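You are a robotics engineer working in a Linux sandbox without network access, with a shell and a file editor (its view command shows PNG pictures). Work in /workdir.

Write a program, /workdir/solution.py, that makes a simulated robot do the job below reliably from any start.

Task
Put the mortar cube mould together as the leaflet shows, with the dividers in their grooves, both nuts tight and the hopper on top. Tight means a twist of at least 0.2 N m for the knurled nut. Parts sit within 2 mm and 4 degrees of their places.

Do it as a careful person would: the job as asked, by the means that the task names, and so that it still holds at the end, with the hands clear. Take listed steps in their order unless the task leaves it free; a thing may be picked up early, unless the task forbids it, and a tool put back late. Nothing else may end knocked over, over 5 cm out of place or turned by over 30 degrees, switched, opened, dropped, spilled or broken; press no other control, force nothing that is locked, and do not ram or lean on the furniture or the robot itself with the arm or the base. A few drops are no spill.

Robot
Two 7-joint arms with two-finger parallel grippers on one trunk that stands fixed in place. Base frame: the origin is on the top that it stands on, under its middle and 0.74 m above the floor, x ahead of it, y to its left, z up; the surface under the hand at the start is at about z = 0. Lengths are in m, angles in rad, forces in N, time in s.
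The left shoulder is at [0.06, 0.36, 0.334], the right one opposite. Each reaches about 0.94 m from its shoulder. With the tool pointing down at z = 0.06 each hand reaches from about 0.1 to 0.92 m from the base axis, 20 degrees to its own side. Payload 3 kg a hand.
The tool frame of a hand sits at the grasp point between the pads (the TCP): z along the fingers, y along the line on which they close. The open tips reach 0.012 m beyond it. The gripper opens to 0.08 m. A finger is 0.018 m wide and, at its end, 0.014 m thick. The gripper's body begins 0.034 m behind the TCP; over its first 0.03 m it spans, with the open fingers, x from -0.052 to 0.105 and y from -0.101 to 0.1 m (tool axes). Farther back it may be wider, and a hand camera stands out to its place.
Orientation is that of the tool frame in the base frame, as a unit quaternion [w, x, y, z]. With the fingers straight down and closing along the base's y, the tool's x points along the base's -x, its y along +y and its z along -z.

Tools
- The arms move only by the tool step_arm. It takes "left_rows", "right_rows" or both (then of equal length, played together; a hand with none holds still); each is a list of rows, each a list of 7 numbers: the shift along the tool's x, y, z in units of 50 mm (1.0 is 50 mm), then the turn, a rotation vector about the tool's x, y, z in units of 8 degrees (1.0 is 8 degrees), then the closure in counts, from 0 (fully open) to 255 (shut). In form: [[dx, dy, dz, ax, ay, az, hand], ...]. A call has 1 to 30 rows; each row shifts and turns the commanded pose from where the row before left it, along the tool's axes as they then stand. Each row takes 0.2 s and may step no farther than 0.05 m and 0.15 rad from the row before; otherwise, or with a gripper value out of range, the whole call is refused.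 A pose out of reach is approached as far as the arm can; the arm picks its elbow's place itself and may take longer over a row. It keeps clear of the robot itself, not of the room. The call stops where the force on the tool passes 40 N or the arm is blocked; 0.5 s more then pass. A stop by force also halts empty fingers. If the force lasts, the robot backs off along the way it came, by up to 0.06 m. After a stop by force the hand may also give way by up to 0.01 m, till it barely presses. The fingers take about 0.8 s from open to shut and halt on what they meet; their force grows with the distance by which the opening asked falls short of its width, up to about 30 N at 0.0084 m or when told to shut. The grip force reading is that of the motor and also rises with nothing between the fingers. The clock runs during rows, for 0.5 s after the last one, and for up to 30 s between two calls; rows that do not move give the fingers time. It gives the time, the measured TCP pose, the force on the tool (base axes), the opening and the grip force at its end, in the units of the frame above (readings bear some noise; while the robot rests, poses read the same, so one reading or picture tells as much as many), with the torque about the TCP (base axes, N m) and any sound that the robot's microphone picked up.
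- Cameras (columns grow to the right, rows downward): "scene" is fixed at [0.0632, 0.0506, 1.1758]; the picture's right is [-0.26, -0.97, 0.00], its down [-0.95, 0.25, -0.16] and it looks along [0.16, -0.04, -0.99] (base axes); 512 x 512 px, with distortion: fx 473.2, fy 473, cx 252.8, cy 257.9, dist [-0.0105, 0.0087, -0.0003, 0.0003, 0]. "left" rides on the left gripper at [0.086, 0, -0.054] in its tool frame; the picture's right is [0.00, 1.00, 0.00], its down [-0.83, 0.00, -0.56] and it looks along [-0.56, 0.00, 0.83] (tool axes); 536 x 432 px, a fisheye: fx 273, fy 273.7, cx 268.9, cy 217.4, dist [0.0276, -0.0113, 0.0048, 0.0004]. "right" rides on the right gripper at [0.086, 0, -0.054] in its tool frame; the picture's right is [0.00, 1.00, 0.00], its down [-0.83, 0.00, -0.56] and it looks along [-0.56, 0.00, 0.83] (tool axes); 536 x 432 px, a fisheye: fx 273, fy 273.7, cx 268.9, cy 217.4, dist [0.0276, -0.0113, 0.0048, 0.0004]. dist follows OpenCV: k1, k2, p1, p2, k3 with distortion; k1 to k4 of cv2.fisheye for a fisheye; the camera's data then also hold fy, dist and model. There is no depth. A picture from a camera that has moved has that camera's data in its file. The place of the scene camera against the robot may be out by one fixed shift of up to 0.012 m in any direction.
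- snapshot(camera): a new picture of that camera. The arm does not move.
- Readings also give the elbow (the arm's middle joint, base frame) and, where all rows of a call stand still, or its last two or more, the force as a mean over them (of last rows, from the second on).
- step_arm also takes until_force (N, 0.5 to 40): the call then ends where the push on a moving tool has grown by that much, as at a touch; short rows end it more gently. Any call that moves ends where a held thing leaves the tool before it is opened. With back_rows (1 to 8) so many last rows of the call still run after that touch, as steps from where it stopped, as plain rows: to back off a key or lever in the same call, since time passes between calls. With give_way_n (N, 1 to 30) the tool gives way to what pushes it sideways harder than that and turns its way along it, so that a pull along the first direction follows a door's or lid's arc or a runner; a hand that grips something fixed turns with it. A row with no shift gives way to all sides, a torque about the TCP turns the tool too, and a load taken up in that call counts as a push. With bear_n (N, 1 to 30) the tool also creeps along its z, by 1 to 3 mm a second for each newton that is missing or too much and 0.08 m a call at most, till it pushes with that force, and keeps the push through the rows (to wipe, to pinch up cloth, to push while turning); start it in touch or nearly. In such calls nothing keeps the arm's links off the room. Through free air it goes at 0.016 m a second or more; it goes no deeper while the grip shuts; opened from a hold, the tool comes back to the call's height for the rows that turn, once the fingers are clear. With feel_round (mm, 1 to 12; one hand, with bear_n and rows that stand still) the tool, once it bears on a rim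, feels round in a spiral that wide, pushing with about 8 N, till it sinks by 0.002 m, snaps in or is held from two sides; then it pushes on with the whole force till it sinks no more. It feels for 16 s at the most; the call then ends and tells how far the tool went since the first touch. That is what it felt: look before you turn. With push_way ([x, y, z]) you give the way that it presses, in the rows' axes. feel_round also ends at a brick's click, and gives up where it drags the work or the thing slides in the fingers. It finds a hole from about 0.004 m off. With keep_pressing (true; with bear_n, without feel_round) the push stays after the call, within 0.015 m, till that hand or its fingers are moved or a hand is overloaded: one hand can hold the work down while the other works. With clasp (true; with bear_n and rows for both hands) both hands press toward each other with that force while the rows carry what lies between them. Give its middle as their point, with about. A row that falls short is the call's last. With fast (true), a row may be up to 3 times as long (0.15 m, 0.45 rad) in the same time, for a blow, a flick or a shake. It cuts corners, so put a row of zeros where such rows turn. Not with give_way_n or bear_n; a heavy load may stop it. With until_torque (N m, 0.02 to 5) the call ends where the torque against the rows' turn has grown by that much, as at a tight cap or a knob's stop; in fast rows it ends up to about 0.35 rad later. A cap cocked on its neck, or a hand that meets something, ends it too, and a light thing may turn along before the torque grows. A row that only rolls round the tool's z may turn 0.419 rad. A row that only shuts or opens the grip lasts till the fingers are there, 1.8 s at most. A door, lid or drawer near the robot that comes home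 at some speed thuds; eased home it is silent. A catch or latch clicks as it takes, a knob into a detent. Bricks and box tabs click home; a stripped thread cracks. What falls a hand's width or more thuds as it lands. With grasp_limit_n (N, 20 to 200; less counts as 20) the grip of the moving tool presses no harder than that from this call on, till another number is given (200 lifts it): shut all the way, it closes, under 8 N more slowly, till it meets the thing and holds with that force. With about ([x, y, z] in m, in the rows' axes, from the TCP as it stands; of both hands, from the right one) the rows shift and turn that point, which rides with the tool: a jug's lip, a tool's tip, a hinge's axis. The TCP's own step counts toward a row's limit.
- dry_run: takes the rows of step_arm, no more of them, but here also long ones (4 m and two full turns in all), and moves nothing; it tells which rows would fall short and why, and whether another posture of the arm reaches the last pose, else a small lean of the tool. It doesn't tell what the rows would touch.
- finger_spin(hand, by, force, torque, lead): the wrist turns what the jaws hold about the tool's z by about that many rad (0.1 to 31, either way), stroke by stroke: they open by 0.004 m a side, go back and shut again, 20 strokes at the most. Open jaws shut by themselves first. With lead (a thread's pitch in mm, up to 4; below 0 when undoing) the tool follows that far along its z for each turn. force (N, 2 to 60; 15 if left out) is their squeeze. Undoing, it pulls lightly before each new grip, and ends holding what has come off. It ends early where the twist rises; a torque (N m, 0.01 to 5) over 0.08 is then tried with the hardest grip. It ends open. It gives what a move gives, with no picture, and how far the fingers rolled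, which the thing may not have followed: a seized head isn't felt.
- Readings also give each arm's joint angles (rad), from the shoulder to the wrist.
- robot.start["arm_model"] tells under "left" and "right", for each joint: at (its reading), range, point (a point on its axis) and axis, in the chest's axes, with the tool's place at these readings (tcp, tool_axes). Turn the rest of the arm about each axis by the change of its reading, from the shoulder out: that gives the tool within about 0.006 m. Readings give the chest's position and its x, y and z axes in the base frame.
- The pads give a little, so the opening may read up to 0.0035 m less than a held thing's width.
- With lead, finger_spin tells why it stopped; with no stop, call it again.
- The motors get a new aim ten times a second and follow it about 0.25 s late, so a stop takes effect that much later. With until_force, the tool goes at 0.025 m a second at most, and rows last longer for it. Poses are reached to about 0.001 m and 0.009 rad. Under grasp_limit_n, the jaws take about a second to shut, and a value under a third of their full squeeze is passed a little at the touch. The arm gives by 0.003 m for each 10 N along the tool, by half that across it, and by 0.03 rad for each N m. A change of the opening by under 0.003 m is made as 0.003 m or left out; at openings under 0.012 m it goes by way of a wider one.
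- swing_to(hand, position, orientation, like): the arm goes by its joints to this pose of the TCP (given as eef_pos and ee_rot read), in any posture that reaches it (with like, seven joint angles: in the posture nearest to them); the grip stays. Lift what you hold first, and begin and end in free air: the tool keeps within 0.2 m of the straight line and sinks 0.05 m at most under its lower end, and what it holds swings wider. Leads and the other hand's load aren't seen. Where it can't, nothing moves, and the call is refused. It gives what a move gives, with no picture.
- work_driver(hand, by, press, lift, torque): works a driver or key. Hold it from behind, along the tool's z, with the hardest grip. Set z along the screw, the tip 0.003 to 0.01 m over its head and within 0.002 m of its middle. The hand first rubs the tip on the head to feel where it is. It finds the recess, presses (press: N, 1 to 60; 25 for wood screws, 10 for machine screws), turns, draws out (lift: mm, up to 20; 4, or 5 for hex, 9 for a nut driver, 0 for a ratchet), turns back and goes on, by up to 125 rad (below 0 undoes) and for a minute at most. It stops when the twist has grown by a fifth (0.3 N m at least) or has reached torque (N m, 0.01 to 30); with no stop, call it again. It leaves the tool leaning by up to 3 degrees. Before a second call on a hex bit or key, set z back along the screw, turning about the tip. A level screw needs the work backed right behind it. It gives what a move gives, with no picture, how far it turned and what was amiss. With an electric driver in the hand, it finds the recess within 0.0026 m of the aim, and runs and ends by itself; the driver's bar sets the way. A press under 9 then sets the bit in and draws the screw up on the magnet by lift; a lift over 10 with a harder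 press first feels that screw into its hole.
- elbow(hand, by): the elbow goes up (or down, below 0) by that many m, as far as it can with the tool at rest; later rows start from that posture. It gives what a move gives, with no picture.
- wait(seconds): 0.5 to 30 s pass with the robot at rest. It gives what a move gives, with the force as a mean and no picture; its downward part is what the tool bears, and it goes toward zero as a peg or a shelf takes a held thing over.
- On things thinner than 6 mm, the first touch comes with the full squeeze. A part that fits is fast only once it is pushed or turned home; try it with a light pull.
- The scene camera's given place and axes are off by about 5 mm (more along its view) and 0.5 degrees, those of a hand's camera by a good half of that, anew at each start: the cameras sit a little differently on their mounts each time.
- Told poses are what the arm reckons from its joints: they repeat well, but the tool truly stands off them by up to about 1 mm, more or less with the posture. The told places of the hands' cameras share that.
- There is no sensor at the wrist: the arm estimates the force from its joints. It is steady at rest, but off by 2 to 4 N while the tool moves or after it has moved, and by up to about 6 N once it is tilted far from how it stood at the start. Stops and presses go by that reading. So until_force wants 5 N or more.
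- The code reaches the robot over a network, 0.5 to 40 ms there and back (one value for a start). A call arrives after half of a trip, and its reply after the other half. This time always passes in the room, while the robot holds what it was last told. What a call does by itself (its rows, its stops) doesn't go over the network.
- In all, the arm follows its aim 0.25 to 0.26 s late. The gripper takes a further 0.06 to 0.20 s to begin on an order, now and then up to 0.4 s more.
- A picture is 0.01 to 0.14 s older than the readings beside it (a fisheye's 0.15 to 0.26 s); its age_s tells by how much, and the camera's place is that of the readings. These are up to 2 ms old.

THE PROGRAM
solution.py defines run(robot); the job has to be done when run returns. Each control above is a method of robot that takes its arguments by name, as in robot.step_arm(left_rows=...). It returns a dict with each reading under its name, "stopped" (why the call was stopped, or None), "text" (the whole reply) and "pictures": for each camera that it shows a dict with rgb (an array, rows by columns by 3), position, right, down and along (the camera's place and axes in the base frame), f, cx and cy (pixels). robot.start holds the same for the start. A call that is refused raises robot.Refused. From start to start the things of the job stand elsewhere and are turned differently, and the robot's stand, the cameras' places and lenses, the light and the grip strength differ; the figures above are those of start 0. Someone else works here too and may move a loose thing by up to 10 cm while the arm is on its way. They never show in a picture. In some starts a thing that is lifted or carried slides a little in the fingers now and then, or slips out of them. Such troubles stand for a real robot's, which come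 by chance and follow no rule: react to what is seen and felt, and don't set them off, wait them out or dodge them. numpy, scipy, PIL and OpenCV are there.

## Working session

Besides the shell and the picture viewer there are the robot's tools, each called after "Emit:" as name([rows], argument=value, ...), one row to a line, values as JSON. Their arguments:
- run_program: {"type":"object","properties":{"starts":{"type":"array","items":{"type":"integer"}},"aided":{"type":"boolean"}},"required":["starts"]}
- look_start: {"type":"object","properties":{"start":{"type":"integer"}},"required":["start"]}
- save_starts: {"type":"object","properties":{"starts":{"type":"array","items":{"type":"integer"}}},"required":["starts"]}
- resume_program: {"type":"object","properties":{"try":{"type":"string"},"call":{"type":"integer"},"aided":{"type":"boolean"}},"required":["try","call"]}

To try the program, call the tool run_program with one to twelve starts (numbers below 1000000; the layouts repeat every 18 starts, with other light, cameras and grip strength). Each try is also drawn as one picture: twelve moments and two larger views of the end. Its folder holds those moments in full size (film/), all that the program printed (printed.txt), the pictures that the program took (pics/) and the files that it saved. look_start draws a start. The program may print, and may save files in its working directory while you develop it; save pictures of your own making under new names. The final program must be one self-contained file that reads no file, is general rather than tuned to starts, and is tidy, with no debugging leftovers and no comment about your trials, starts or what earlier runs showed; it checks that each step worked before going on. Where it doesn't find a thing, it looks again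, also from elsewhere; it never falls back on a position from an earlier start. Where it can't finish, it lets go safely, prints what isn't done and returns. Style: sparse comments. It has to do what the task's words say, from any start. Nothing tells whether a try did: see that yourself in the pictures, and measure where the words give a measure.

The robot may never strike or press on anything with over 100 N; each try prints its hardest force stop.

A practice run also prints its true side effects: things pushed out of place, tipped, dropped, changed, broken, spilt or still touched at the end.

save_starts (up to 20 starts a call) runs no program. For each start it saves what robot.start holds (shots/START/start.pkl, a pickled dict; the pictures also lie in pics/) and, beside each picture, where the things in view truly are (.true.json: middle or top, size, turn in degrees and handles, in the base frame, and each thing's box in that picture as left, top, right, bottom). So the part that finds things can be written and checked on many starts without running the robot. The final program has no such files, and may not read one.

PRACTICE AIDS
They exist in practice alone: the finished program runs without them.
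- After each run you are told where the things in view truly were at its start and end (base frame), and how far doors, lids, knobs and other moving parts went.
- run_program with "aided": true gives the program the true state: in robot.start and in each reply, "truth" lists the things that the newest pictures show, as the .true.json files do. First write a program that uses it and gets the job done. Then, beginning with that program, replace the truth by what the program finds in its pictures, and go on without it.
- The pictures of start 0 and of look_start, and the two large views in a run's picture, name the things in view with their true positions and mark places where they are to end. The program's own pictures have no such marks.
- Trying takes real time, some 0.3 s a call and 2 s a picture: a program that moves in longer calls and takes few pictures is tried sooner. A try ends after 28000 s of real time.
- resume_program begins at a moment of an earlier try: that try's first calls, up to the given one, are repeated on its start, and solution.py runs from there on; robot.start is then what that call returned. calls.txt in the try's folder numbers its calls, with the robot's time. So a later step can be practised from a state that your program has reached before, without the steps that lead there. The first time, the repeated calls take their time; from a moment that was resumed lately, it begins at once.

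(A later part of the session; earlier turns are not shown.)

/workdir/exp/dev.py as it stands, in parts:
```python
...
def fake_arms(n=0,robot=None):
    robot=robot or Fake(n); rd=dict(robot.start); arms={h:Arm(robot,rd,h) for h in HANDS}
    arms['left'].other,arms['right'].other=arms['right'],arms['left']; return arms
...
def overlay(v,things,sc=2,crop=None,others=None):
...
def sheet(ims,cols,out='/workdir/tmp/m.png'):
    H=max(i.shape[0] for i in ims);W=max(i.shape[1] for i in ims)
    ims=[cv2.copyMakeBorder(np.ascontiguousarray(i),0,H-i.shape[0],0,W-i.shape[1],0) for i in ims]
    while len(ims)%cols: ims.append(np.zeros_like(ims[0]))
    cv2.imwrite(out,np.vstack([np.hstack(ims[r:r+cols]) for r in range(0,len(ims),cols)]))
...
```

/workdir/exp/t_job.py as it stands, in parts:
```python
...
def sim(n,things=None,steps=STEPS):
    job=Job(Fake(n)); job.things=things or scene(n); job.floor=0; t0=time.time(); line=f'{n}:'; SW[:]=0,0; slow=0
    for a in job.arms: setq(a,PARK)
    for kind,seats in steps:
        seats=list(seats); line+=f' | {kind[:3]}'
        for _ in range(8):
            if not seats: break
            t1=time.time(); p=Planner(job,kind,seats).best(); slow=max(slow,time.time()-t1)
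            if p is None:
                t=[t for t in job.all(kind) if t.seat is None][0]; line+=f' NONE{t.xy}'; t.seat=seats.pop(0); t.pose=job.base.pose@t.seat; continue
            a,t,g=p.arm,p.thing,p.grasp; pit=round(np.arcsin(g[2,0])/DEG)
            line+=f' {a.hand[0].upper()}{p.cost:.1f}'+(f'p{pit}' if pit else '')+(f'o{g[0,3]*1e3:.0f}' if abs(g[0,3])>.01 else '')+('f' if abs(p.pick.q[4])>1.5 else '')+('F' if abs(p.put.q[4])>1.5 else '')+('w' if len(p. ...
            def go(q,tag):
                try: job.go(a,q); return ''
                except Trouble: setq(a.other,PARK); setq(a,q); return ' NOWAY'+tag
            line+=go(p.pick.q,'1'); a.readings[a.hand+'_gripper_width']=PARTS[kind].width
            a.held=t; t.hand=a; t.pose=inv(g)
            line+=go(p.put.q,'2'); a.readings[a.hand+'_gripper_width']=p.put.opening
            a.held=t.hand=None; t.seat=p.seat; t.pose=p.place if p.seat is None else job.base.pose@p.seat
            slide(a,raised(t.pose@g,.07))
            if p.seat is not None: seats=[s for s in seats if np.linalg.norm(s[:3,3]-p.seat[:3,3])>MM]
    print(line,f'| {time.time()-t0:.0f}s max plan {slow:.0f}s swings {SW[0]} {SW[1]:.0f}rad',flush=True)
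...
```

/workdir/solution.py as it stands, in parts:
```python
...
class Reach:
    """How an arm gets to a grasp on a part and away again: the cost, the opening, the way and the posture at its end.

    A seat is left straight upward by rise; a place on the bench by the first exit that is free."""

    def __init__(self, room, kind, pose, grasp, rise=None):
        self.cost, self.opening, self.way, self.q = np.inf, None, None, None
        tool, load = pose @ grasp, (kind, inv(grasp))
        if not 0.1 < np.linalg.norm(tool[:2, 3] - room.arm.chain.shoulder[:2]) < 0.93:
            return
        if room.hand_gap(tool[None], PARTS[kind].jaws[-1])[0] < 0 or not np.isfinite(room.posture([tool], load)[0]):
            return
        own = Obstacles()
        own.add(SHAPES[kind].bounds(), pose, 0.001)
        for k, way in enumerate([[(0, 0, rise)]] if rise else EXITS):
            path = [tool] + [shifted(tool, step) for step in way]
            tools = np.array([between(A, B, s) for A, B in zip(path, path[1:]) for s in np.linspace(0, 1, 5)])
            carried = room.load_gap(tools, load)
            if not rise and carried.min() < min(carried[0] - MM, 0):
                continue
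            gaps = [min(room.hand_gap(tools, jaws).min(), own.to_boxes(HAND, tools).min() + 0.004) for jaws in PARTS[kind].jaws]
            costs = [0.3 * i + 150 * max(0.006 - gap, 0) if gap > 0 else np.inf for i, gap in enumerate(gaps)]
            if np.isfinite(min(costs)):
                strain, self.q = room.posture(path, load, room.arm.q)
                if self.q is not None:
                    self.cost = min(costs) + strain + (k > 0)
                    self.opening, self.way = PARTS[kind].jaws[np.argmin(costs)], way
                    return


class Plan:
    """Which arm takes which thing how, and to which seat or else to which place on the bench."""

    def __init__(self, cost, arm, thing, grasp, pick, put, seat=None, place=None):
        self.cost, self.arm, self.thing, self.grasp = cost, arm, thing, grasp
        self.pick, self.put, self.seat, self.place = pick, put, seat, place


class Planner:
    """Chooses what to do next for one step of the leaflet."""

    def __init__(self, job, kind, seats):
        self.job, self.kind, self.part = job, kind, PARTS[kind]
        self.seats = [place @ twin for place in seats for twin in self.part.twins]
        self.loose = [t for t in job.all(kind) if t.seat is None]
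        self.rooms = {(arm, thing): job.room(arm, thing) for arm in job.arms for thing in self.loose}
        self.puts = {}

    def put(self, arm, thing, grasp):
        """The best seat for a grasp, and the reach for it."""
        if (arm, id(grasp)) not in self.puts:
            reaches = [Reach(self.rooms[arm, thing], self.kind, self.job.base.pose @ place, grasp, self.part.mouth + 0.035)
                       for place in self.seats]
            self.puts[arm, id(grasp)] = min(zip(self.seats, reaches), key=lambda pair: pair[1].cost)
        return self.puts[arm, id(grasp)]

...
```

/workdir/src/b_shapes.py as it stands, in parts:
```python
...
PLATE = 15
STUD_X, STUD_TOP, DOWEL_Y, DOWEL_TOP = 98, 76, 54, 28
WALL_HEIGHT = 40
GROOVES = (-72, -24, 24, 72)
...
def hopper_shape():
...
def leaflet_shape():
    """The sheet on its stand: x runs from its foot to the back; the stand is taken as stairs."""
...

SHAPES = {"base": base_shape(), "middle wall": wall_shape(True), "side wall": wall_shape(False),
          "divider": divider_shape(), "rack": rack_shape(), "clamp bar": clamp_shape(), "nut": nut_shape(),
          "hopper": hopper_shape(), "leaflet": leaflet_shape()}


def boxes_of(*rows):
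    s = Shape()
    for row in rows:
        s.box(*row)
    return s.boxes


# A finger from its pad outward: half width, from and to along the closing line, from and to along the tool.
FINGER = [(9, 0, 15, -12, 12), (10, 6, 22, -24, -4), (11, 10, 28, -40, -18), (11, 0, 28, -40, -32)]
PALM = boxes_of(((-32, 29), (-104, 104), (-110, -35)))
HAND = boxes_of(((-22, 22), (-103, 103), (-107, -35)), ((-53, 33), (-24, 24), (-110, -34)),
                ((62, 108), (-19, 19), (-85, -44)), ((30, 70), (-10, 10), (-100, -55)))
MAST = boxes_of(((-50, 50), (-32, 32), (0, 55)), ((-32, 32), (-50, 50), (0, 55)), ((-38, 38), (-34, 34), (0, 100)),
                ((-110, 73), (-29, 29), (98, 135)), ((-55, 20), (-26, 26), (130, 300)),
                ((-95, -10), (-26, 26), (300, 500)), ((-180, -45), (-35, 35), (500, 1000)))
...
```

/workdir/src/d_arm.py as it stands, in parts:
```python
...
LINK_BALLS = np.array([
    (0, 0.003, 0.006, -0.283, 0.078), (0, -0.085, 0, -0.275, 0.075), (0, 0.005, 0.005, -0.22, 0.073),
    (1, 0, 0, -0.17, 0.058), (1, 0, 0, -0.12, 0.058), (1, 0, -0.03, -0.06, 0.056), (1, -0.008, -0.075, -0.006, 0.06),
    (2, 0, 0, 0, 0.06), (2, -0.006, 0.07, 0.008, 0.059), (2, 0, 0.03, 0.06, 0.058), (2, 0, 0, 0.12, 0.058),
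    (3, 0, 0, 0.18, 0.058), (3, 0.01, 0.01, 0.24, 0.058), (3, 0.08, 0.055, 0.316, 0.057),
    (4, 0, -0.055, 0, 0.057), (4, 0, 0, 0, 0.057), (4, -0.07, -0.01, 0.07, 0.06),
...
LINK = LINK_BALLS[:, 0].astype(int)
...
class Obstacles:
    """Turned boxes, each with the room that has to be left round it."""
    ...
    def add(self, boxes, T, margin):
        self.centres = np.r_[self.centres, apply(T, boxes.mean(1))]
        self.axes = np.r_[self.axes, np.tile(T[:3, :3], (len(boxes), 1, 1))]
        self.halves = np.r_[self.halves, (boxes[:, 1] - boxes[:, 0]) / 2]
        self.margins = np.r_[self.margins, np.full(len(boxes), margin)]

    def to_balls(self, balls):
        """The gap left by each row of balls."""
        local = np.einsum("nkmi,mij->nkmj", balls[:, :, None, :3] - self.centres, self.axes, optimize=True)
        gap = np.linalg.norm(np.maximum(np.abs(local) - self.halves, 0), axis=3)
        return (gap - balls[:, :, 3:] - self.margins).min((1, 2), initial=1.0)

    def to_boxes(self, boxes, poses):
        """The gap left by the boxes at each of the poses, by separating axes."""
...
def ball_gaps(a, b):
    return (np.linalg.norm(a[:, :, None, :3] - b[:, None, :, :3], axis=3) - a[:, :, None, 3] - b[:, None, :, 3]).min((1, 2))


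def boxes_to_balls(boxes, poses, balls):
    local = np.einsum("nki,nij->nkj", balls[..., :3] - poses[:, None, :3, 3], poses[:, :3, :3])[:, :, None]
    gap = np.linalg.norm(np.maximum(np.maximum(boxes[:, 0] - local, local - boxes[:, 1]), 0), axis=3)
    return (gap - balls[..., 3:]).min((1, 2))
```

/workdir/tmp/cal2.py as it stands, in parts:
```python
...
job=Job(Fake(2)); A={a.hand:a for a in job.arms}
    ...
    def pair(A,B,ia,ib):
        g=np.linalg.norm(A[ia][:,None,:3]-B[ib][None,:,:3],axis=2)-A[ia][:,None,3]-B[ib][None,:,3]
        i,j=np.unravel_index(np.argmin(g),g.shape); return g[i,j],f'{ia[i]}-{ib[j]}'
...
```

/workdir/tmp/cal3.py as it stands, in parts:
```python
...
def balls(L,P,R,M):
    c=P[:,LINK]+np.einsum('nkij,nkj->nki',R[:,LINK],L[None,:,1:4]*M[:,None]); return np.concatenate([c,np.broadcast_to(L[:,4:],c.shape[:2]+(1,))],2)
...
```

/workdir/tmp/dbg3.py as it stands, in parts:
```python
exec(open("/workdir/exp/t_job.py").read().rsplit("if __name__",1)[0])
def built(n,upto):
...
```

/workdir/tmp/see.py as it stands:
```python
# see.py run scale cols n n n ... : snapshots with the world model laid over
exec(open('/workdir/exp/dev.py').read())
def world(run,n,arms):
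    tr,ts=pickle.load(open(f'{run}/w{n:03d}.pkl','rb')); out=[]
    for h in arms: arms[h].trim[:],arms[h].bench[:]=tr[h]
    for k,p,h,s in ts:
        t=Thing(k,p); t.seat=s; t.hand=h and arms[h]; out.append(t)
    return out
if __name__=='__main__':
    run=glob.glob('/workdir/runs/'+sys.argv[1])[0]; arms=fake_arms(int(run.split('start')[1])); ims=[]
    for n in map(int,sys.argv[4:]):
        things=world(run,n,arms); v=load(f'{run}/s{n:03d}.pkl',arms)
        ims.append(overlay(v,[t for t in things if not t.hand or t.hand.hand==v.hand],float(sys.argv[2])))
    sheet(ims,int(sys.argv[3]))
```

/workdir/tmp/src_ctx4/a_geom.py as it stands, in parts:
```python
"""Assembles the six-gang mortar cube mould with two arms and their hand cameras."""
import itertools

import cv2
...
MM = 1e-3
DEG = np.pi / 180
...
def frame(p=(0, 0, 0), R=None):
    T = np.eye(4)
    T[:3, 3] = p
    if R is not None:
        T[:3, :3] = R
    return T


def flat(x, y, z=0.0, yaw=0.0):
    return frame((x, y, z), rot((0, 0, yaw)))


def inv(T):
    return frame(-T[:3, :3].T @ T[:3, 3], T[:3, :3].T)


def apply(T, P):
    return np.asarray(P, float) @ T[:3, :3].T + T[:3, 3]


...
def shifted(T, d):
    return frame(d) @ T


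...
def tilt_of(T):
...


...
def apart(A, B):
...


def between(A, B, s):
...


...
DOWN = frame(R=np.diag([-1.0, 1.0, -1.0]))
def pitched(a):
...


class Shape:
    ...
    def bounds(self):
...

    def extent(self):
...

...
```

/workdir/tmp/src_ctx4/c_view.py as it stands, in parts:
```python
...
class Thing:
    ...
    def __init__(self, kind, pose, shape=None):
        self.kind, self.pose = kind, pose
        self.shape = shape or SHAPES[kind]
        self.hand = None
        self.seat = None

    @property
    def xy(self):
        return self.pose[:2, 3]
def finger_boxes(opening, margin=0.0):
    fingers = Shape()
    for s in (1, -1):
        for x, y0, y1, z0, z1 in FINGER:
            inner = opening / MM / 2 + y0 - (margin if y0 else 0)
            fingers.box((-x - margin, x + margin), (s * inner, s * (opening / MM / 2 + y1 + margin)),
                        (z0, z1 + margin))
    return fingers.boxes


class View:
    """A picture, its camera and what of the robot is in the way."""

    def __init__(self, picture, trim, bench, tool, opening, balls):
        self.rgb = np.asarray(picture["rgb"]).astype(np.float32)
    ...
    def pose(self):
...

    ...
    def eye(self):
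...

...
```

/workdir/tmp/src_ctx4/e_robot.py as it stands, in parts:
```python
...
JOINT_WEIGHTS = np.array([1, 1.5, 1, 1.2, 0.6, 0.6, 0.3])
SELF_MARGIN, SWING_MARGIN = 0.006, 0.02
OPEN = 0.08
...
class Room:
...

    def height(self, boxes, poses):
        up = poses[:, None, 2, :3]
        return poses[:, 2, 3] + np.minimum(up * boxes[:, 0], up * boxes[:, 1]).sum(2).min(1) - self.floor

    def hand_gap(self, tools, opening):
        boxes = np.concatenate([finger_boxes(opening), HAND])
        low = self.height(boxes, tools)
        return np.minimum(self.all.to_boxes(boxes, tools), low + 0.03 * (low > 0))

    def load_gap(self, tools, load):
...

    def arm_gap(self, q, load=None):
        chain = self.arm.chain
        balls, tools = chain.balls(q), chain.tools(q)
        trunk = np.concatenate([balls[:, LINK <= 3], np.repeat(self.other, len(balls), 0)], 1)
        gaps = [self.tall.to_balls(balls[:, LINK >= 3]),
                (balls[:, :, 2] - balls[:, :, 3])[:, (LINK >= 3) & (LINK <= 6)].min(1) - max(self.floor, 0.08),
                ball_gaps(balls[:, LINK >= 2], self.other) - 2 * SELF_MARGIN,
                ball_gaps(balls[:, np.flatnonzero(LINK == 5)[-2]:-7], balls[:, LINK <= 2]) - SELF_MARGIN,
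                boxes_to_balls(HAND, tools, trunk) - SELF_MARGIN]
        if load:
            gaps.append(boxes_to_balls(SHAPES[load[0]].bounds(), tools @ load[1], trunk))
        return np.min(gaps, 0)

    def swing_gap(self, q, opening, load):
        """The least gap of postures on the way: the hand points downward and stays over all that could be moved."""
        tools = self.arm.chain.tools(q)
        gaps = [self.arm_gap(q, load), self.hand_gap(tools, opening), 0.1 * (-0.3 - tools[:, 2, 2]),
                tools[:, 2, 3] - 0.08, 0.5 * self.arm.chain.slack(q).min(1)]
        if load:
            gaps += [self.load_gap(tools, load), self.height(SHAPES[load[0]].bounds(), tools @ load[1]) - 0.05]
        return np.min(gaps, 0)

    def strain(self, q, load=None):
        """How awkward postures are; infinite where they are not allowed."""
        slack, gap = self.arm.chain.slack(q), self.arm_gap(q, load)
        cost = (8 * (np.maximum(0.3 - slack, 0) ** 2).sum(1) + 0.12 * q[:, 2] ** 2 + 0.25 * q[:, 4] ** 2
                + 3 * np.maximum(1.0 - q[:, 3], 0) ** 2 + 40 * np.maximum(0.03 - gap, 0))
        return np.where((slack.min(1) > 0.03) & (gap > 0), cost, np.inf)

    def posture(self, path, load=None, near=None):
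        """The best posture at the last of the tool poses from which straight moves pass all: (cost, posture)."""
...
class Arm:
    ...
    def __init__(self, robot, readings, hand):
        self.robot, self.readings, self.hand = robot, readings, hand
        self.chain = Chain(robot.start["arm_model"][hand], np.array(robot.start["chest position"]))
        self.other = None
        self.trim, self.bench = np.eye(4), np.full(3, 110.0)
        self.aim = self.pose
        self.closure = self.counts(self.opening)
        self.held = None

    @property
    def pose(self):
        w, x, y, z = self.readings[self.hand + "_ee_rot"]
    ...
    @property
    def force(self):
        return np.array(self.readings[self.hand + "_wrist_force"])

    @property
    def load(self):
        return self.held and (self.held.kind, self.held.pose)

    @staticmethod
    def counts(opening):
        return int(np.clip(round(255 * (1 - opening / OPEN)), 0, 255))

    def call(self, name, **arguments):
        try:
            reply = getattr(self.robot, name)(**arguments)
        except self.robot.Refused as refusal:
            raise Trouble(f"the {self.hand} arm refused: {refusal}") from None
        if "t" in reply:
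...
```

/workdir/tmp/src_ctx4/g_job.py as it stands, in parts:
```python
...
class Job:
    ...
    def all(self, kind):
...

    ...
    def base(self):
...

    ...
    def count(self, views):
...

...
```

```bash
cd /workdir && export OMP_NUM_THREADS=1
cat > src/f_plan.py <<'EOF'


# ---------------------------------------------------------------- where and how to take hold

class Grasp:
    """A tool pose in a part's frame. Fingers that close askew turn the part square to them."""

    def __init__(self, cost, width, rest, x, y, tips, yaw, pitch, skew=0):
        a, s = pitch * DEG, skew * DEG
        z = tips + 12 * np.cos(a) + 9 * abs(np.sin(a))
        self.cost, self.width, self.skew = cost + (pitch / 22) ** 2 + abs(skew) / 8, width * MM, skew
        self.pose, self.held = (inv(rest) @ flat(x * MM, y * MM, z * MM, turn) @ DOWN @ pitched(a)
                                for turn in (yaw * DEG + s, yaw * DEG))
        self.jaws = (width / np.cos(s) + 18 * abs(np.tan(s)) + np.array([21, 11])) * MM


def along(*offsets):
    return [((x / 36) ** 2, x, 0, yaw) for x in {*offsets, *(-x for x in offsets)} for yaw in (0, 180)]


def by_cost(items):
    return sorted(items, key=lambda item: item.cost)


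class Part:
    """How a kind of part is gripped and put in, in mm and degrees; mouth is the height at which it first touches.

    Grasps that are not steady enough to fit the part serve to fetch it out to a better place."""

    def __init__(self, kind, width, tips, mouth, places, pitches, more_places=(), twins=(0, 180), skews=(0,)):
        self.kind, self.mouth = kind, mouth * MM
        self.twins = [flat(0, 0, 0, yaw * DEG) for yaw in twins]
        self.grasps = by_cost(Grasp(cost, width, np.eye(4), x, y, tips, yaw, pitch)
                              for (cost, x, y, yaw), pitch in itertools.product(places, pitches))
        self.fetches = by_cost(Grasp(cost, width, np.eye(4), x, y, tips, yaw, pitch, skew) for (cost, x, y, yaw), pitch, skew
                               in itertools.product([*places, *more_places], (0, 10, -10, 20, -20, 32, -32, 45), skews))

    def righting(self, pose):
        """Grasps for a part that is not upright, each with a way to stand it down that brings it nearer to that."""
        rest, shape = resting(self.kind, pose), SHAPES[self.kind]
        size = np.ptp(apply(rest, shape.extent()[0]), axis=0) / MM
        goals = [(0, 0), (90, 8), (-90, 8)] + [(180, 0)] * (self.kind in REVERSIBLE)
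        options = []
        for yaw, pitch in itertools.product((0, 90, 180, 270), (0, 15, -15, 28, -28, 38, -38, 45, -45, 52, 62)):
            length, width = size[[1, 0]] if yaw % 180 else size[:2]
            for offset in {0, *(side * max(length / 2 - inset, 0) for side in (1, -1) for inset in (6, 14, 24))}:
                x, y = (0, offset) if yaw % 180 else (offset, 0)
                for tips in {max(1.5, size[2] - depth) for depth in (12, 20, 30)} if width < 56 else ():
                    grasp = Grasp((offset / 80) ** 2 + tips / 30, width, rest, x, y, tips, yaw, pitch)
                    for turn, cost in goals:
                        goal = resting(self.kind, pitched(turn * DEG))
                        tools = np.array([rest, goal]) @ grasp.pose
                        gain = cost == 0 or abs(rest[2, 0]) < 0.5
                        if gain and tools[1, 2, 2] < -0.45 and lowest(hand_boxes(grasp.jaws[0]), tools).min() > MM:
                            options.append((grasp.cost + cost + 4 * (1 + tools[1, 2, 2]), grasp, goal))
        return sorted(options, key=lambda option: option[0])


ROUND = range(0, 360, 45)
SKEWS = (0, 25, -25, 45, -45)
PARTS = {part.kind: part for part in (
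    Part("middle wall", 14, 22, STUD_TOP - PLATE, along(0, 24, 46), (0, 10, -10, 20, 32), along(64, 84, 98), skews=SKEWS),
    Part("side wall", 14, 20, DOWEL_TOP - PLATE, along(0, 24, 46), (0, 10, -10, 20, 32), along(64, 84, 98), (0,), SKEWS),
    Part("divider", 7.7, 24, WALL_HEIGHT, along(0), (0, 10, -10, 20, -20, 32, 42), along(12)),
    Part("clamp bar", 20, 9.8, STUD_TOP - PLATE - WALL_HEIGHT, along(0, 25), (0, 10, 20, 32), along(42, 58), skews=SKEWS),
    Part("nut", 26.4, 2.5, 11, [(0, 0, 0, yaw) for yaw in ROUND], (0, 20, 32), twins=ROUND),
    Part("hopper", 3, 14, 28, [(0, 0, y, yaw) for y in (48.5, -48.5) for yaw in (0, 180)], (0, 10, 20, -10)))}
HOVER = 0.085
EXITS = [[(0, 0, HOVER)]] + [[(0, 0, 0.045), (x, y, 0.05), (x, y, HOVER)]
                             for x, y in ((0.06, 0), (0.045, 0.045), (0.045, -0.045), (0, 0.06), (0, -0.06))]


def seat(x, y, z, yaw=0):
    return flat(x * MM, y * MM, z * MM, yaw * DEG)


TOP = PLATE + WALL_HEIGHT
STEPS = [("middle wall", [seat(0, 0, PLATE)]),
         ("side wall", [seat(0, DOWEL_Y, PLATE, 180), seat(0, -DOWEL_Y, PLATE)]),
         ("divider", [seat(x, DOWEL_Y / 2, PLATE, 90) for x in GROOVES]),
         ("divider", [seat(x, -DOWEL_Y / 2, PLATE, 90) for x in GROOVES]),
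         ("clamp bar", [seat(x, 0, TOP - 8, 90) for x in (STUD_X, -STUD_X)]),
         ("nut", [seat(x, 0, TOP + 10) for x in (STUD_X, -STUD_X)]),
         ("hopper", [seat(0, 0, TOP - 7)])]


class Reach:
    """How an arm gets to a grasp on a part and away again: the cost, the opening, the way and the posture at its end.

    A part is put down straight from rise above; it is taken up by the first exit that is free."""

    def __init__(self, room, kind, pose, grasp, rise=None):
        self.cost, self.opening, self.way, self.q = np.inf, None, None, None
        self.tool = tool = pose @ (grasp.held if rise else grasp.pose)
        load, openings = (kind, inv(grasp.held)), grasp.width + np.array([21, 11]) * MM if rise else grasp.jaws
        if not 0.1 < np.linalg.norm(tool[:2, 3] - room.arm.chain.shoulder[:2]) < 0.93:
            return
        if room.hand_gap(tool[None], openings[-1])[0] < 0 or not np.isfinite(room.posture([tool], load)[0]):
            return
        turning = np.array([between(pose @ grasp.held, tool, s) for s in np.linspace(0, 1, 6)])
        if grasp.skew and np.diff(np.minimum(room.load_gap(turning, load), 0.003)).min() < -MM / 2:
            return
        own = Obstacles()
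        own.add(SHAPES[kind].bounds(), pose, 0.001)
        for k, way in enumerate([[(0, 0, rise)]] if rise else EXITS):
            path = [tool] + [shifted(tool, step) for step in way]
            tools = np.array([between(A, B, s) for A, B in zip(path, path[1:]) for s in np.linspace(0, 1, 5)])
            carried = room.load_gap(tools, load)
            if not rise and carried.min() < min(carried[0] - MM, 0):
                continue
            gaps = [min(room.hand_gap(tools, jaws).min(), own.to_boxes(HAND, tools).min() + 0.004) for jaws in openings]
            costs = [0.3 * i + 150 * max(0.006 - gap, 0) if gap > 0 else np.inf for i, gap in enumerate(gaps)]
            if np.isfinite(min(costs)):
                strain, self.q = room.posture(path, load, room.arm.q)
                if self.q is not None:
                    self.cost = min(costs) + strain + (k > 0) + room.arm.misgiving(tool)
                    self.opening, self.way = openings[np.argmin(costs)], way
                    return


class Plan:
    """Which arm takes which thing how, and to which seat or else to which place on the bench."""

    def __init__(self, cost, arm, thing, grasp, pick, put, seat=None, place=None):
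        self.cost, self.arm, self.thing, self.grasp = cost, arm, thing, grasp
        self.pick, self.put, self.seat, self.place = pick, put, seat, place


class Planner:
    """Chooses what to do next for one step of the leaflet."""

    def __init__(self, job, kind, seats):
        self.job, self.kind, self.part = job, kind, PARTS[kind]
        self.seats = [place @ twin for place in seats for twin in self.part.twins]
        loose = [t for t in job.all(kind) if t.seat is None]
        self.loose = [t for t in loose if t.hand] or [t for t in loose if t.astray][:1] or loose
        self.rooms = {(arm, thing): job.room(arm, thing) for arm in job.arms for thing in self.loose}
        self.puts = {}

    def put(self, arm, thing, grasp):
        """The best seat for a grasp, and the reach for it."""
        if (arm, grasp) not in self.puts:
            reaches = [Reach(self.rooms[arm, thing], self.kind, self.job.base.pose @ place, grasp, self.part.mouth + 0.035)
                       for place in self.seats]
            self.puts[arm, grasp] = min(zip(self.seats, reaches), key=lambda pair: pair[1].cost)
        return self.puts[arm, grasp]

    def direct(self, things, pose=None, limit=np.inf):
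        best = None
        for grasp, thing, arm in itertools.product(self.part.grasps, things, self.job.arms):
            if grasp.cost + 0.3 > limit:
                break
            if (arm, grasp) in self.puts and grasp.cost + self.puts[arm, grasp][1].cost > limit:
                continue
            pick = Reach(self.rooms[arm, thing], self.kind, thing.pose if pose is None else pose, grasp)
            if grasp.cost + pick.cost < limit:
                place, put = self.put(arm, thing, grasp)
                if grasp.cost + pick.cost + put.cost < limit:
                    limit = grasp.cost + pick.cost + put.cost
                    best = Plan(limit, arm, thing, grasp, pick, put, seat=place)
        return best

    def places(self, arm, thing, grasp, goal, near):
        """Free places on the bench, roomy and near ones first, where a grasp can stand the thing as goal says."""
        room = self.rooms[arm, thing]
        spots = np.array([flat(x, y, 0, yaw * DEG) for x in np.arange(0.16, 0.6, 0.04)
                          for y in np.arange(-0.64, 0.65, 0.04) for yaw in ROUND])
        tall = np.sort(apply(goal, SHAPES[self.kind].extent()), axis=1) * (1, 1, 3)
        spots = spots[room.all.to_boxes(tall, spots) > 0.022]
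        spots = spots[room.hand_gap(spots @ goal @ grasp.held, grasp.width + 0.02) > 0]
        xy = spots[:, :2, 3]
        cramped = sum(np.maximum(0.3 - np.linalg.norm(xy - (0.04, y), axis=1), 0) for y in (-0.36, 0, 0.36))
        turned = 1 - (spots @ goal @ grasp.held)[:, :3, 1] @ near[:3, 1]
        for place in spots[np.argsort(6 * cramped + np.linalg.norm(xy - near[:2, 3], axis=1) + 0.07 * turned)][:300] @ goal:
            put = Reach(room, self.kind, place, grasp, 0.06)
            if put.cost < 2.5:
                yield place, put

    def fetch(self, limit):
        """A plan that takes a part to a place from where it can be fitted, or that helps to right it."""
        picks = []
        for thing in self.loose:
            upright = [(grasp.cost / 2, grasp, np.eye(4)) for grasp in self.part.fetches] * (tilt_of(thing.pose) < 0.7)
            for (cost, grasp, goal), arm in itertools.product(upright or self.part.righting(thing.pose), self.job.arms):
                if cost + 3 > limit or picks and cost > min(p[0] for p in picks) + 1:
                    break
                pick = Reach(self.rooms[arm, thing], self.kind, thing.pose, grasp)
                if cost + pick.cost + 3 < limit:
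                    picks.append((cost + pick.cost, arm, thing, grasp, goal, pick))
        for cost, arm, thing, grasp, goal, pick in sorted(picks, key=lambda p: p[0])[:4]:
            for tries, (place, put) in enumerate(itertools.islice(self.places(arm, thing, grasp, goal, pick.tool), 12)):
                if goal[2, 2] < 0.5 or self.direct([thing], place, min(limit - cost, 3 + tries ** 2 / 6)):
                    return Plan(cost, arm, thing, grasp, pick, put, place=place)
        return None

    def onward(self, thing, to_seat):
        """A plan for a thing that is in the hand, as it lies there."""
        arm, grasp = thing.hand, copy.copy(self.part.grasps[0])
        grasp.held, grasp.width = inv(thing.pose), arm.opening
        if to_seat:
            place, put = self.put(arm, thing, grasp)
            if put.cost < 12:
                return Plan(put.cost, arm, thing, grasp, None, put, seat=place)
        for goal in (np.eye(4), resting(self.kind, arm.pose @ thing.pose)):
            for place, put in self.places(arm, thing, grasp, goal, arm.pose) if (goal @ grasp.held)[2, 2] < -0.4 else ():
                return Plan(put.cost, arm, thing, grasp, None, put, place=place)
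        return None

    def best(self):
        if self.loose[0].hand:
            return self.onward(self.loose[0], not self.loose[0].astray)
        plan = self.direct([t for t in self.loose if tilt_of(t.pose) < 0.1])
        if plan and plan.cost < 7:
            return plan
        return self.fetch(plan.cost - 1 if plan else np.inf) or plan
EOF
python - <<'EOF'
def sub(f,a,b):
    s=open(f).read(); assert s.count(a)==1,(f,a,s.count(a)); open(f,'w').write(s.replace(a,b))
sub('src/a_geom.py','import itertools\n','import copy\nimport itertools\n')
sub('src/b_shapes.py','''          "hopper": hopper_shape(), "leaflet": leaflet_shape()}
''','''          "hopper": hopper_shape(), "leaflet": leaflet_shape()}
REVERSIBLE = ("middle wall", "side wall", "divider", "nut")


def resting(kind, pose):
    """The pose of a part centred on the origin, lying on the face that is lowest in the given pose."""
    up = np.argmax(np.abs(pose[2, :3]))
    z, x = np.eye(3)[up] * np.sign(pose[2, up]), np.eye(3)[0 if up else 2]
    T = frame(R=np.array([x, np.cross(z, x), z]))
    corners = apply(T, SHAPES[kind].extent()[0])
    return shifted(T, -np.r_[corners.mean(0)[:2], corners[:, 2].min()])


def lowest(boxes, poses):
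    up = poses[:, None, 2, :3]
    return poses[:, 2, 3] + np.minimum(up * boxes[:, 0], up * boxes[:, 1]).sum(2).min(1)
''')
sub('src/c_view.py','''        self.seat = None

''','''        self.seat = None
        self.astray = False

''')
sub('src/c_view.py','''    return fingers.boxes

''','''    return fingers.boxes


def hand_boxes(opening):
    return np.concatenate([finger_boxes(opening), HAND])

''')
f='src/e_robot.py'
sub(f,'SELF_MARGIN, SWING_MARGIN = 0.006, 0.02','SELF_MARGIN, SWING_MARGIN = 0.023, 0.018')
sub(f,'''    def height(self, boxes, poses):
        up = poses[:, None, 2, :3]
        return poses[:, 2, 3] + np.minimum(up * boxes[:, 0], up * boxes[:, 1]).sum(2).min(1) - self.floor

    def hand_gap(self, tools, opening):
        boxes = np.concatenate([finger_boxes(opening), HAND])
        low = self.height(boxes, tools)
''','''    def hand_gap(self, tools, opening):
        boxes = hand_boxes(opening)
        low = lowest(boxes, tools) - self.floor
''')
sub(f,'''        trunk = np.concatenate([balls[:, LINK <= 3], np.repeat(self.other, len(balls), 0)], 1)
        gaps = [self.tall.to_balls(balls[:, LINK >= 3]),
                (balls[:, :, 2] - balls[:, :, 3])[:, (LINK >= 3) & (LINK <= 6)].min(1) - max(self.floor, 0.08),
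                ball_gaps(balls[:, LINK >= 2], self.other) - 2 * SELF_MARGIN,
                ball_gaps(balls[:, np.flatnonzero(LINK == 5)[-2]:-7], balls[:, LINK <= 2]) - SELF_MARGIN,
                boxes_to_balls(HAND, tools, trunk) - SELF_MARGIN]
''','''        trunk = np.concatenate([balls[:, LINK <= 3], np.repeat(self.other, len(balls), 0)], 1)
        links = balls[:, (LINK >= 3) & (LINK <= 6)]
        height = (links[..., 2] - links[..., 3]).min(1) - self.floor
        gaps = [self.tall.to_balls(links), height - 0.02,
                ball_gaps(balls[:, (LINK >= 2) & (LINK <= 6)], self.other) - SELF_MARGIN,
                ball_gaps(links[:, -6:], balls[:, LINK <= 2]) - SELF_MARGIN,
                boxes_to_balls(HAND, tools, trunk) - SELF_MARGIN]
        if height.min() < 0.11:
            gaps[0][height < 0.11] = self.all.to_balls(links[height < 0.11]) - 0.004
''')
sub(f,'self.height(SHAPES[load[0]].bounds(), tools @ load[1]) - 0.05]','lowest(SHAPES[load[0]].bounds(), tools @ load[1]) - 0.05]')
sub(f,'40 * np.maximum(0.03 - gap, 0))','60 * np.maximum(0.018 - gap, 0))')
sub(f,'0.1 * (-0.3 - tools[:, 2, 2])','0.1 * (-0.2 - tools[:, 2, 2])')
sub(f,'''        self.held = None

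''','''        self.held = None
        self.mishaps = []

''')
sub(f,'''    @staticmethod
''','''    def misgiving(self, tool):
        """A cost for tool poses like those at which something went wrong."""
        return 4.0 * sum(d < 0.012 and a < 0.12 for d, a in (apart(tool, T) for T in self.mishaps))

    @staticmethod
''')
s=open('exp/t_job.py').read()
s=s.replace("a,t,g=p.arm,p.thing,p.grasp;","a,t,g=p.arm,p.thing,p.grasp.held;").replace("+('>' if","+(f's{p.grasp.skew}' if p.grasp.skew else '')+('>' if").replace("PARTS[kind].width","p.grasp.width")
open('exp/t_job.py','w').write(s)
EOF
(timeout 560 python exp/t_job.py 0 1 2 3 4 5 7 8 9 > tmp/o1 2>&1 &) ; timeout 560 python exp/t_job.py 10 11 12 13 14 15 16 17 > tmp/o2 2>&1; sleep 10; cat tmp/o1 tmp/o2
```

```text
Traceback (most recent call last):
  File "/workdir/exp/t_job.py", line 36, in <module>
    for n in map(int,sys.argv[1:]): sim(n)
                                    ~~~^^^
  File "/workdir/exp/t_job.py", line 20, in sim
    t1=time.time(); p=Planner(job,kind,seats).best(); slow=max(slow,time.time()-t1)
                      ~~~~~~~~~~~~~~~~~~~~~~~~~~~~^^
  File "src/f_plan.py", line 215, in best
    return self.fetch(plan.cost - 1 if plan else np.inf) or plan
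           ~~~~~~~~~~^^^^^^^^^^^^^^^^^^^^^^^^^^^^^^^^^^^
  File "src/f_plan.py", line 183, in fetch
    upright = [(grasp.cost / 2, grasp, np.eye(4)) for grasp in self.part.fetches] * (tilt_of(thing.pose) < 0.7)
              ~~~~~~~~~~~~~~~~~~~~~~~~~~~~~~~~~~~~~~~~~~~~~~~~~~~~~~~~~~~~~~~~~~~~^~~~~~~~~~~~~~~~~~~~~~~~~~~~~
TypeError: can't multiply sequence by non-int of type 'numpy.bool'
Traceback (most recent call last):
  File "/workdir/exp/t_job.py", line 36, in <module>
    for n in map(int,sys.argv[1:]): sim(n)
                                    ~~~^^^
  File "/workdir/exp/t_job.py", line 20, in sim
    t1=time.time(); p=Planner(job,kind,seats).best(); slow=max(slow,time.time()-t1)
                      ~~~~~~~~~~~~~~~~~~~~~~~~~~~~^^
  File "src/f_plan.py", line 215, in best
    return self.fetch(plan.cost - 1 if plan else np.inf) or plan
           ~~~~~~~~~~^^^^^^^^^^^^^^^^^^^^^^^^^^^^^^^^^^^
  File "src/f_plan.py", line 183, in fetch
    upright = [(grasp.cost / 2, grasp, np.eye(4)) for grasp in self.part.fetches] * (tilt_of(thing.pose) < 0.7)
              ~~~~~~~~~~~~~~~~~~~~~~~~~~~~~~~~~~~~~~~~~~~~~~~~~~~~~~~~~~~~~~~~~~~~^~~~~~~~~~~~~~~~~~~~~~~~~~~~~
TypeError: can't multiply sequence by non-int of type 'numpy.bool'
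```

```bash
cd /workdir && export OMP_NUM_THREADS=1 && cat > tmp/sub.py <<'EOF'
def sub(f,a,b):
    f='/workdir/src/'+f if '/' not in f else '/workdir/'+f
    s=open(f).read(); assert s.count(a)==1,(f,a,s.count(a)); open(f,'w').write(s.replace(a,b))
EOF
python - <<'EOF'
exec(open('tmp/sub.py').read())
sub('f_plan.py','''            upright = [(grasp.cost / 2, grasp, np.eye(4)) for grasp in self.part.fetches] * (tilt_of(thing.pose) < 0.7)
            for (cost, grasp, goal), arm in itertools.product(upright or self.part.righting(thing.pose), self.job.arms):
''','''            options = ([(grasp.cost / 2, grasp, np.eye(4)) for grasp in self.part.fetches] if tilt_of(thing.pose) < 0.7
                       else self.part.righting(thing.pose))
            for (cost, grasp, goal), arm in itertools.product(options, self.job.arms):
''')
EOF
(timeout 560 python exp/t_job.py 0 1 2 3 4 5 7 8 9 > tmp/o1 2>&1 &) ; timeout 560 python exp/t_job.py 10 11 12 13 14 15 16 17 > tmp/o2 2>&1; sleep 10; cat tmp/o1 tmp/o2
```

```text
0: | mid R1.4o-24 | sid R0.0 L3.3p32o64> R0.9p10 | div L1.0 L0.4 L1.0 L1.0 | div R1.0 L0.0 L1.1 L0.3 | cla L1.7 R2.5p10o25 | nut L0.0 L0.2 | hop L0.3 | 24s max plan 4s swings 53 43rad
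1: | mid L2.2p-10o-46 | sid L0.8o24 L4.6p-10o46f | div R1.0 L1.0 L1.1 R1.1 | div L1.2 L0.3p10 NONE[0.31 0.22] R0.0 | cla L0.9 R2.3o25 | nut L0.2 L1.1p20 | hop R0.1 | 19s max plan 3s swings 47 50rad
2: | mid R1.9p10o24 NOWAY1 NOWAY2 | sid L0.5p-10 R0.7p-10o24 | div L0.9 L1.0 L1.0 L0.0 | div R1.1 R1.5p-10 R2.1p-20 R1.3p-20 | cla L0.9 R0.9 | nut L0.0 R0.9 | hop L0.1 | 41s max plan 4s swings 47 47rad
3: | mid R0.0 | sid R1.6p10 R1.8p20o24 | div R1.0 R1.0 L1.0 L0.1 | div R1.0 R0.1 NONE[ 0.31 -0.19] L0.0 | cla L0.9 R3.4p-20o-42s25> R0.9 | nut L0.0 L0.7 | hop R0.1 | 23s max plan 6s swings 49 40rad
4: | mid R2.6p20w | sid L0.9p10 L3.3p-10o24f | div R1.0 R1.0 R1.5 L3.0p-10F | div L3.0p20 L4.6p-20 L6.6p10fF NONE[0.2  0.46] | cla L1.2 NONE[0.32 0.51] | nut L0.3 NONE[0.43 0.6 ] | hop R0.1 | 62s max plan 9s swings 43 56rad
5: | mid L0.0 | sid R0.3 L0.8o-24 | div L1.0 L1.0 L1.0 L0.0 | div R1.2 R1.2 R1.7p-10 R1.7p-20 | cla R0.9 L0.9 | nut L0.0 R1.0p20 | hop L0.1 | 38s max plan 5s swings 50 43rad
10: | mid L0.2 | sid R0.1 L0.0 | div R1.0 L1.0 L0.0 L1.0 | div L0.0 R1.0 R0.0 R0.0 | cla L1.4p10 NONE[-0.    0.22] | nut L0.0 R0.9p20 | hop L0.1 | 20s max plan 4s swings 44 38rad
11: | mid L0.4 | sid R0.0 R0.3 | div R1.0 L0.1 R1.1 R0.0 | div L1.2 L1.4p10 L1.4p-10 L1.1p10 | cla L0.9 L0.9 | nut L0.0 L3.9fw | hop R0.1 | 30s max plan 5s swings 49 39rad
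12: | mid R0.0 | sid L0.1 L2.8p-10f | div R1.0 L1.0 R1.0 L0.1 | div L1.3 L1.4p10 L1.7p-10 L1.6 | cla L0.9 R2.1p20o58> R0.9 | nut L0.0 L0.4 | hop L0.1 | 29s max plan 5s swings 48 51rad
13: | mid L0.2 | sid R0.3p-10 R2.0p20o24 | div R0.9 L1.0 L1.0 L1.1 | div L0.0 R1.2p10 R1.3p-10 L0.5p10 | cla R1.1 R1.4p-20o-42> L1.1p10 | nut L0.2 R0.0 | hop R0.1 | 28s max plan 4s swings 51 45rad
14: | mid R0.0 | sid L0.0 R2.2o24w | div R1.0 R0.0 R1.0 R0.0 | div L1.0 L1.1 L1.1 L0.1 | cla L1.7 L3.8p10f | nut L0.0 L0.6 | hop L0.1 | 19s max plan 4s swings 46 34rad
15: | mid R0.2 | sid R0.2 L6.0p45o-84> L0.8p10 | div R1.0 R1.0 R1.1 L0.1 | div L1.5p10 L1.7p-10 L1.7p-10 L1.0p-10 | cla L0.9 L0.9 | nut L0.2 R0.8p-20> R0.6 | hop L0.1 | 47s max plan 24s swings 46 43rad
16: | mid R0.2 | sid L0.1 L0.0 | div L1.0 L1.0 L1.0 L0.0 | div R1.0 R1.0 L1.1 L0.2 | cla L0.9 R0.9 | nut L0.0 R1.0 | hop L0.2 | 21s max plan 4s swings 49 39rad
17: | mid L1.3w | sid R0.7p10 R1.2o24 | div R0.9 R1.0 R1.0 R1.1 | div L0.0 R1.1 R1.2 R0.3 | cla R0.9 L1.6 | nut L0.1 L0.6 | hop R0.1 | 22s max plan 3s swings 47 36rad
```

```bash
cd /workdir && export OMP_NUM_THREADS=1 && cat tmp/o1 | tail -3; grep -n "^## \|snap\|w=0.0075" runs/010_start22/log.txt | sed -n '/divider/,$p' | grep -B6 -m1 "w=0.0075" | cut -c1-150; cat > tmp/z.py <<'EOF'
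exec(open('/workdir/tmp/see.py').read().split("if __name__")[0])
ims=[]
for run,n in (('010_start22',44),('010_start22',45),('010_start22',46),('010_start22',47),('010_start22',48),('010_start22',57)):
    run='/workdir/runs/'+run; arms=fake_arms(22); things=world(run,n,arms); v=load(f'{run}/s{n:03d}.pkl',arms)
    ims.append(overlay(v,[t for t in things if t.hand],2,(150,130,390,380),things))
sheet(ims,3)
EOF
python tmp/z.py
```

```text
4: | mid R2.6p20w | sid L0.9p10 L3.3p-10o24f | div R1.0 R1.0 R1.5 L3.0p-10F | div L3.0p20 L4.6p-20 L6.6p10fF NONE[0.2  0.46] | cla L1.2 NONE[0.32 0.51] | nut L0.3 NONE[0.43 0.6 ] | hop R0.1 | 62s max plan 9s swings 43 56rad
5: | mid L0.0 | sid R0.3 L0.8o-24 | div L1.0 L1.0 L1.0 L0.0 | div R1.2 R1.2 R1.7p-10 R1.7p-20 | cla R0.9 L0.9 | nut L0.0 R1.0p20 | hop L0.1 | 38s max plan 5s swings 50 43rad
7: | mid L0.0 | sid R1.0p-10 L1.7p-10o-24 | div L0.7 R1.0 R1.1 R1.2 | div R0.0 R1.8p-10 R1.2p-10o12> R0.2 L0.0 | cla L0.9 R0.9 | nut R2.1p20 NONE[0.14 0.24] | hop R0.1 | 24s max plan 3s swings 49 41rad
220:## c162 plan divider right 0.8 from [291 76] grasp [0 0] pitch 0 seat [-72 27] cpu 4
226:snap s043 right
230:snap s044 right
234:snap s045 right
238:snap s046 right
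241:c179 245s swing_to r n=0  p=[351.7 233.9 126.2] F=[-0.6 -1.5 -1.8] Tz=-0.06 w=0.0075 J=[1.11 0.60 0.01 1.77 -0.01 0.78 0.07] dq=0.01
```

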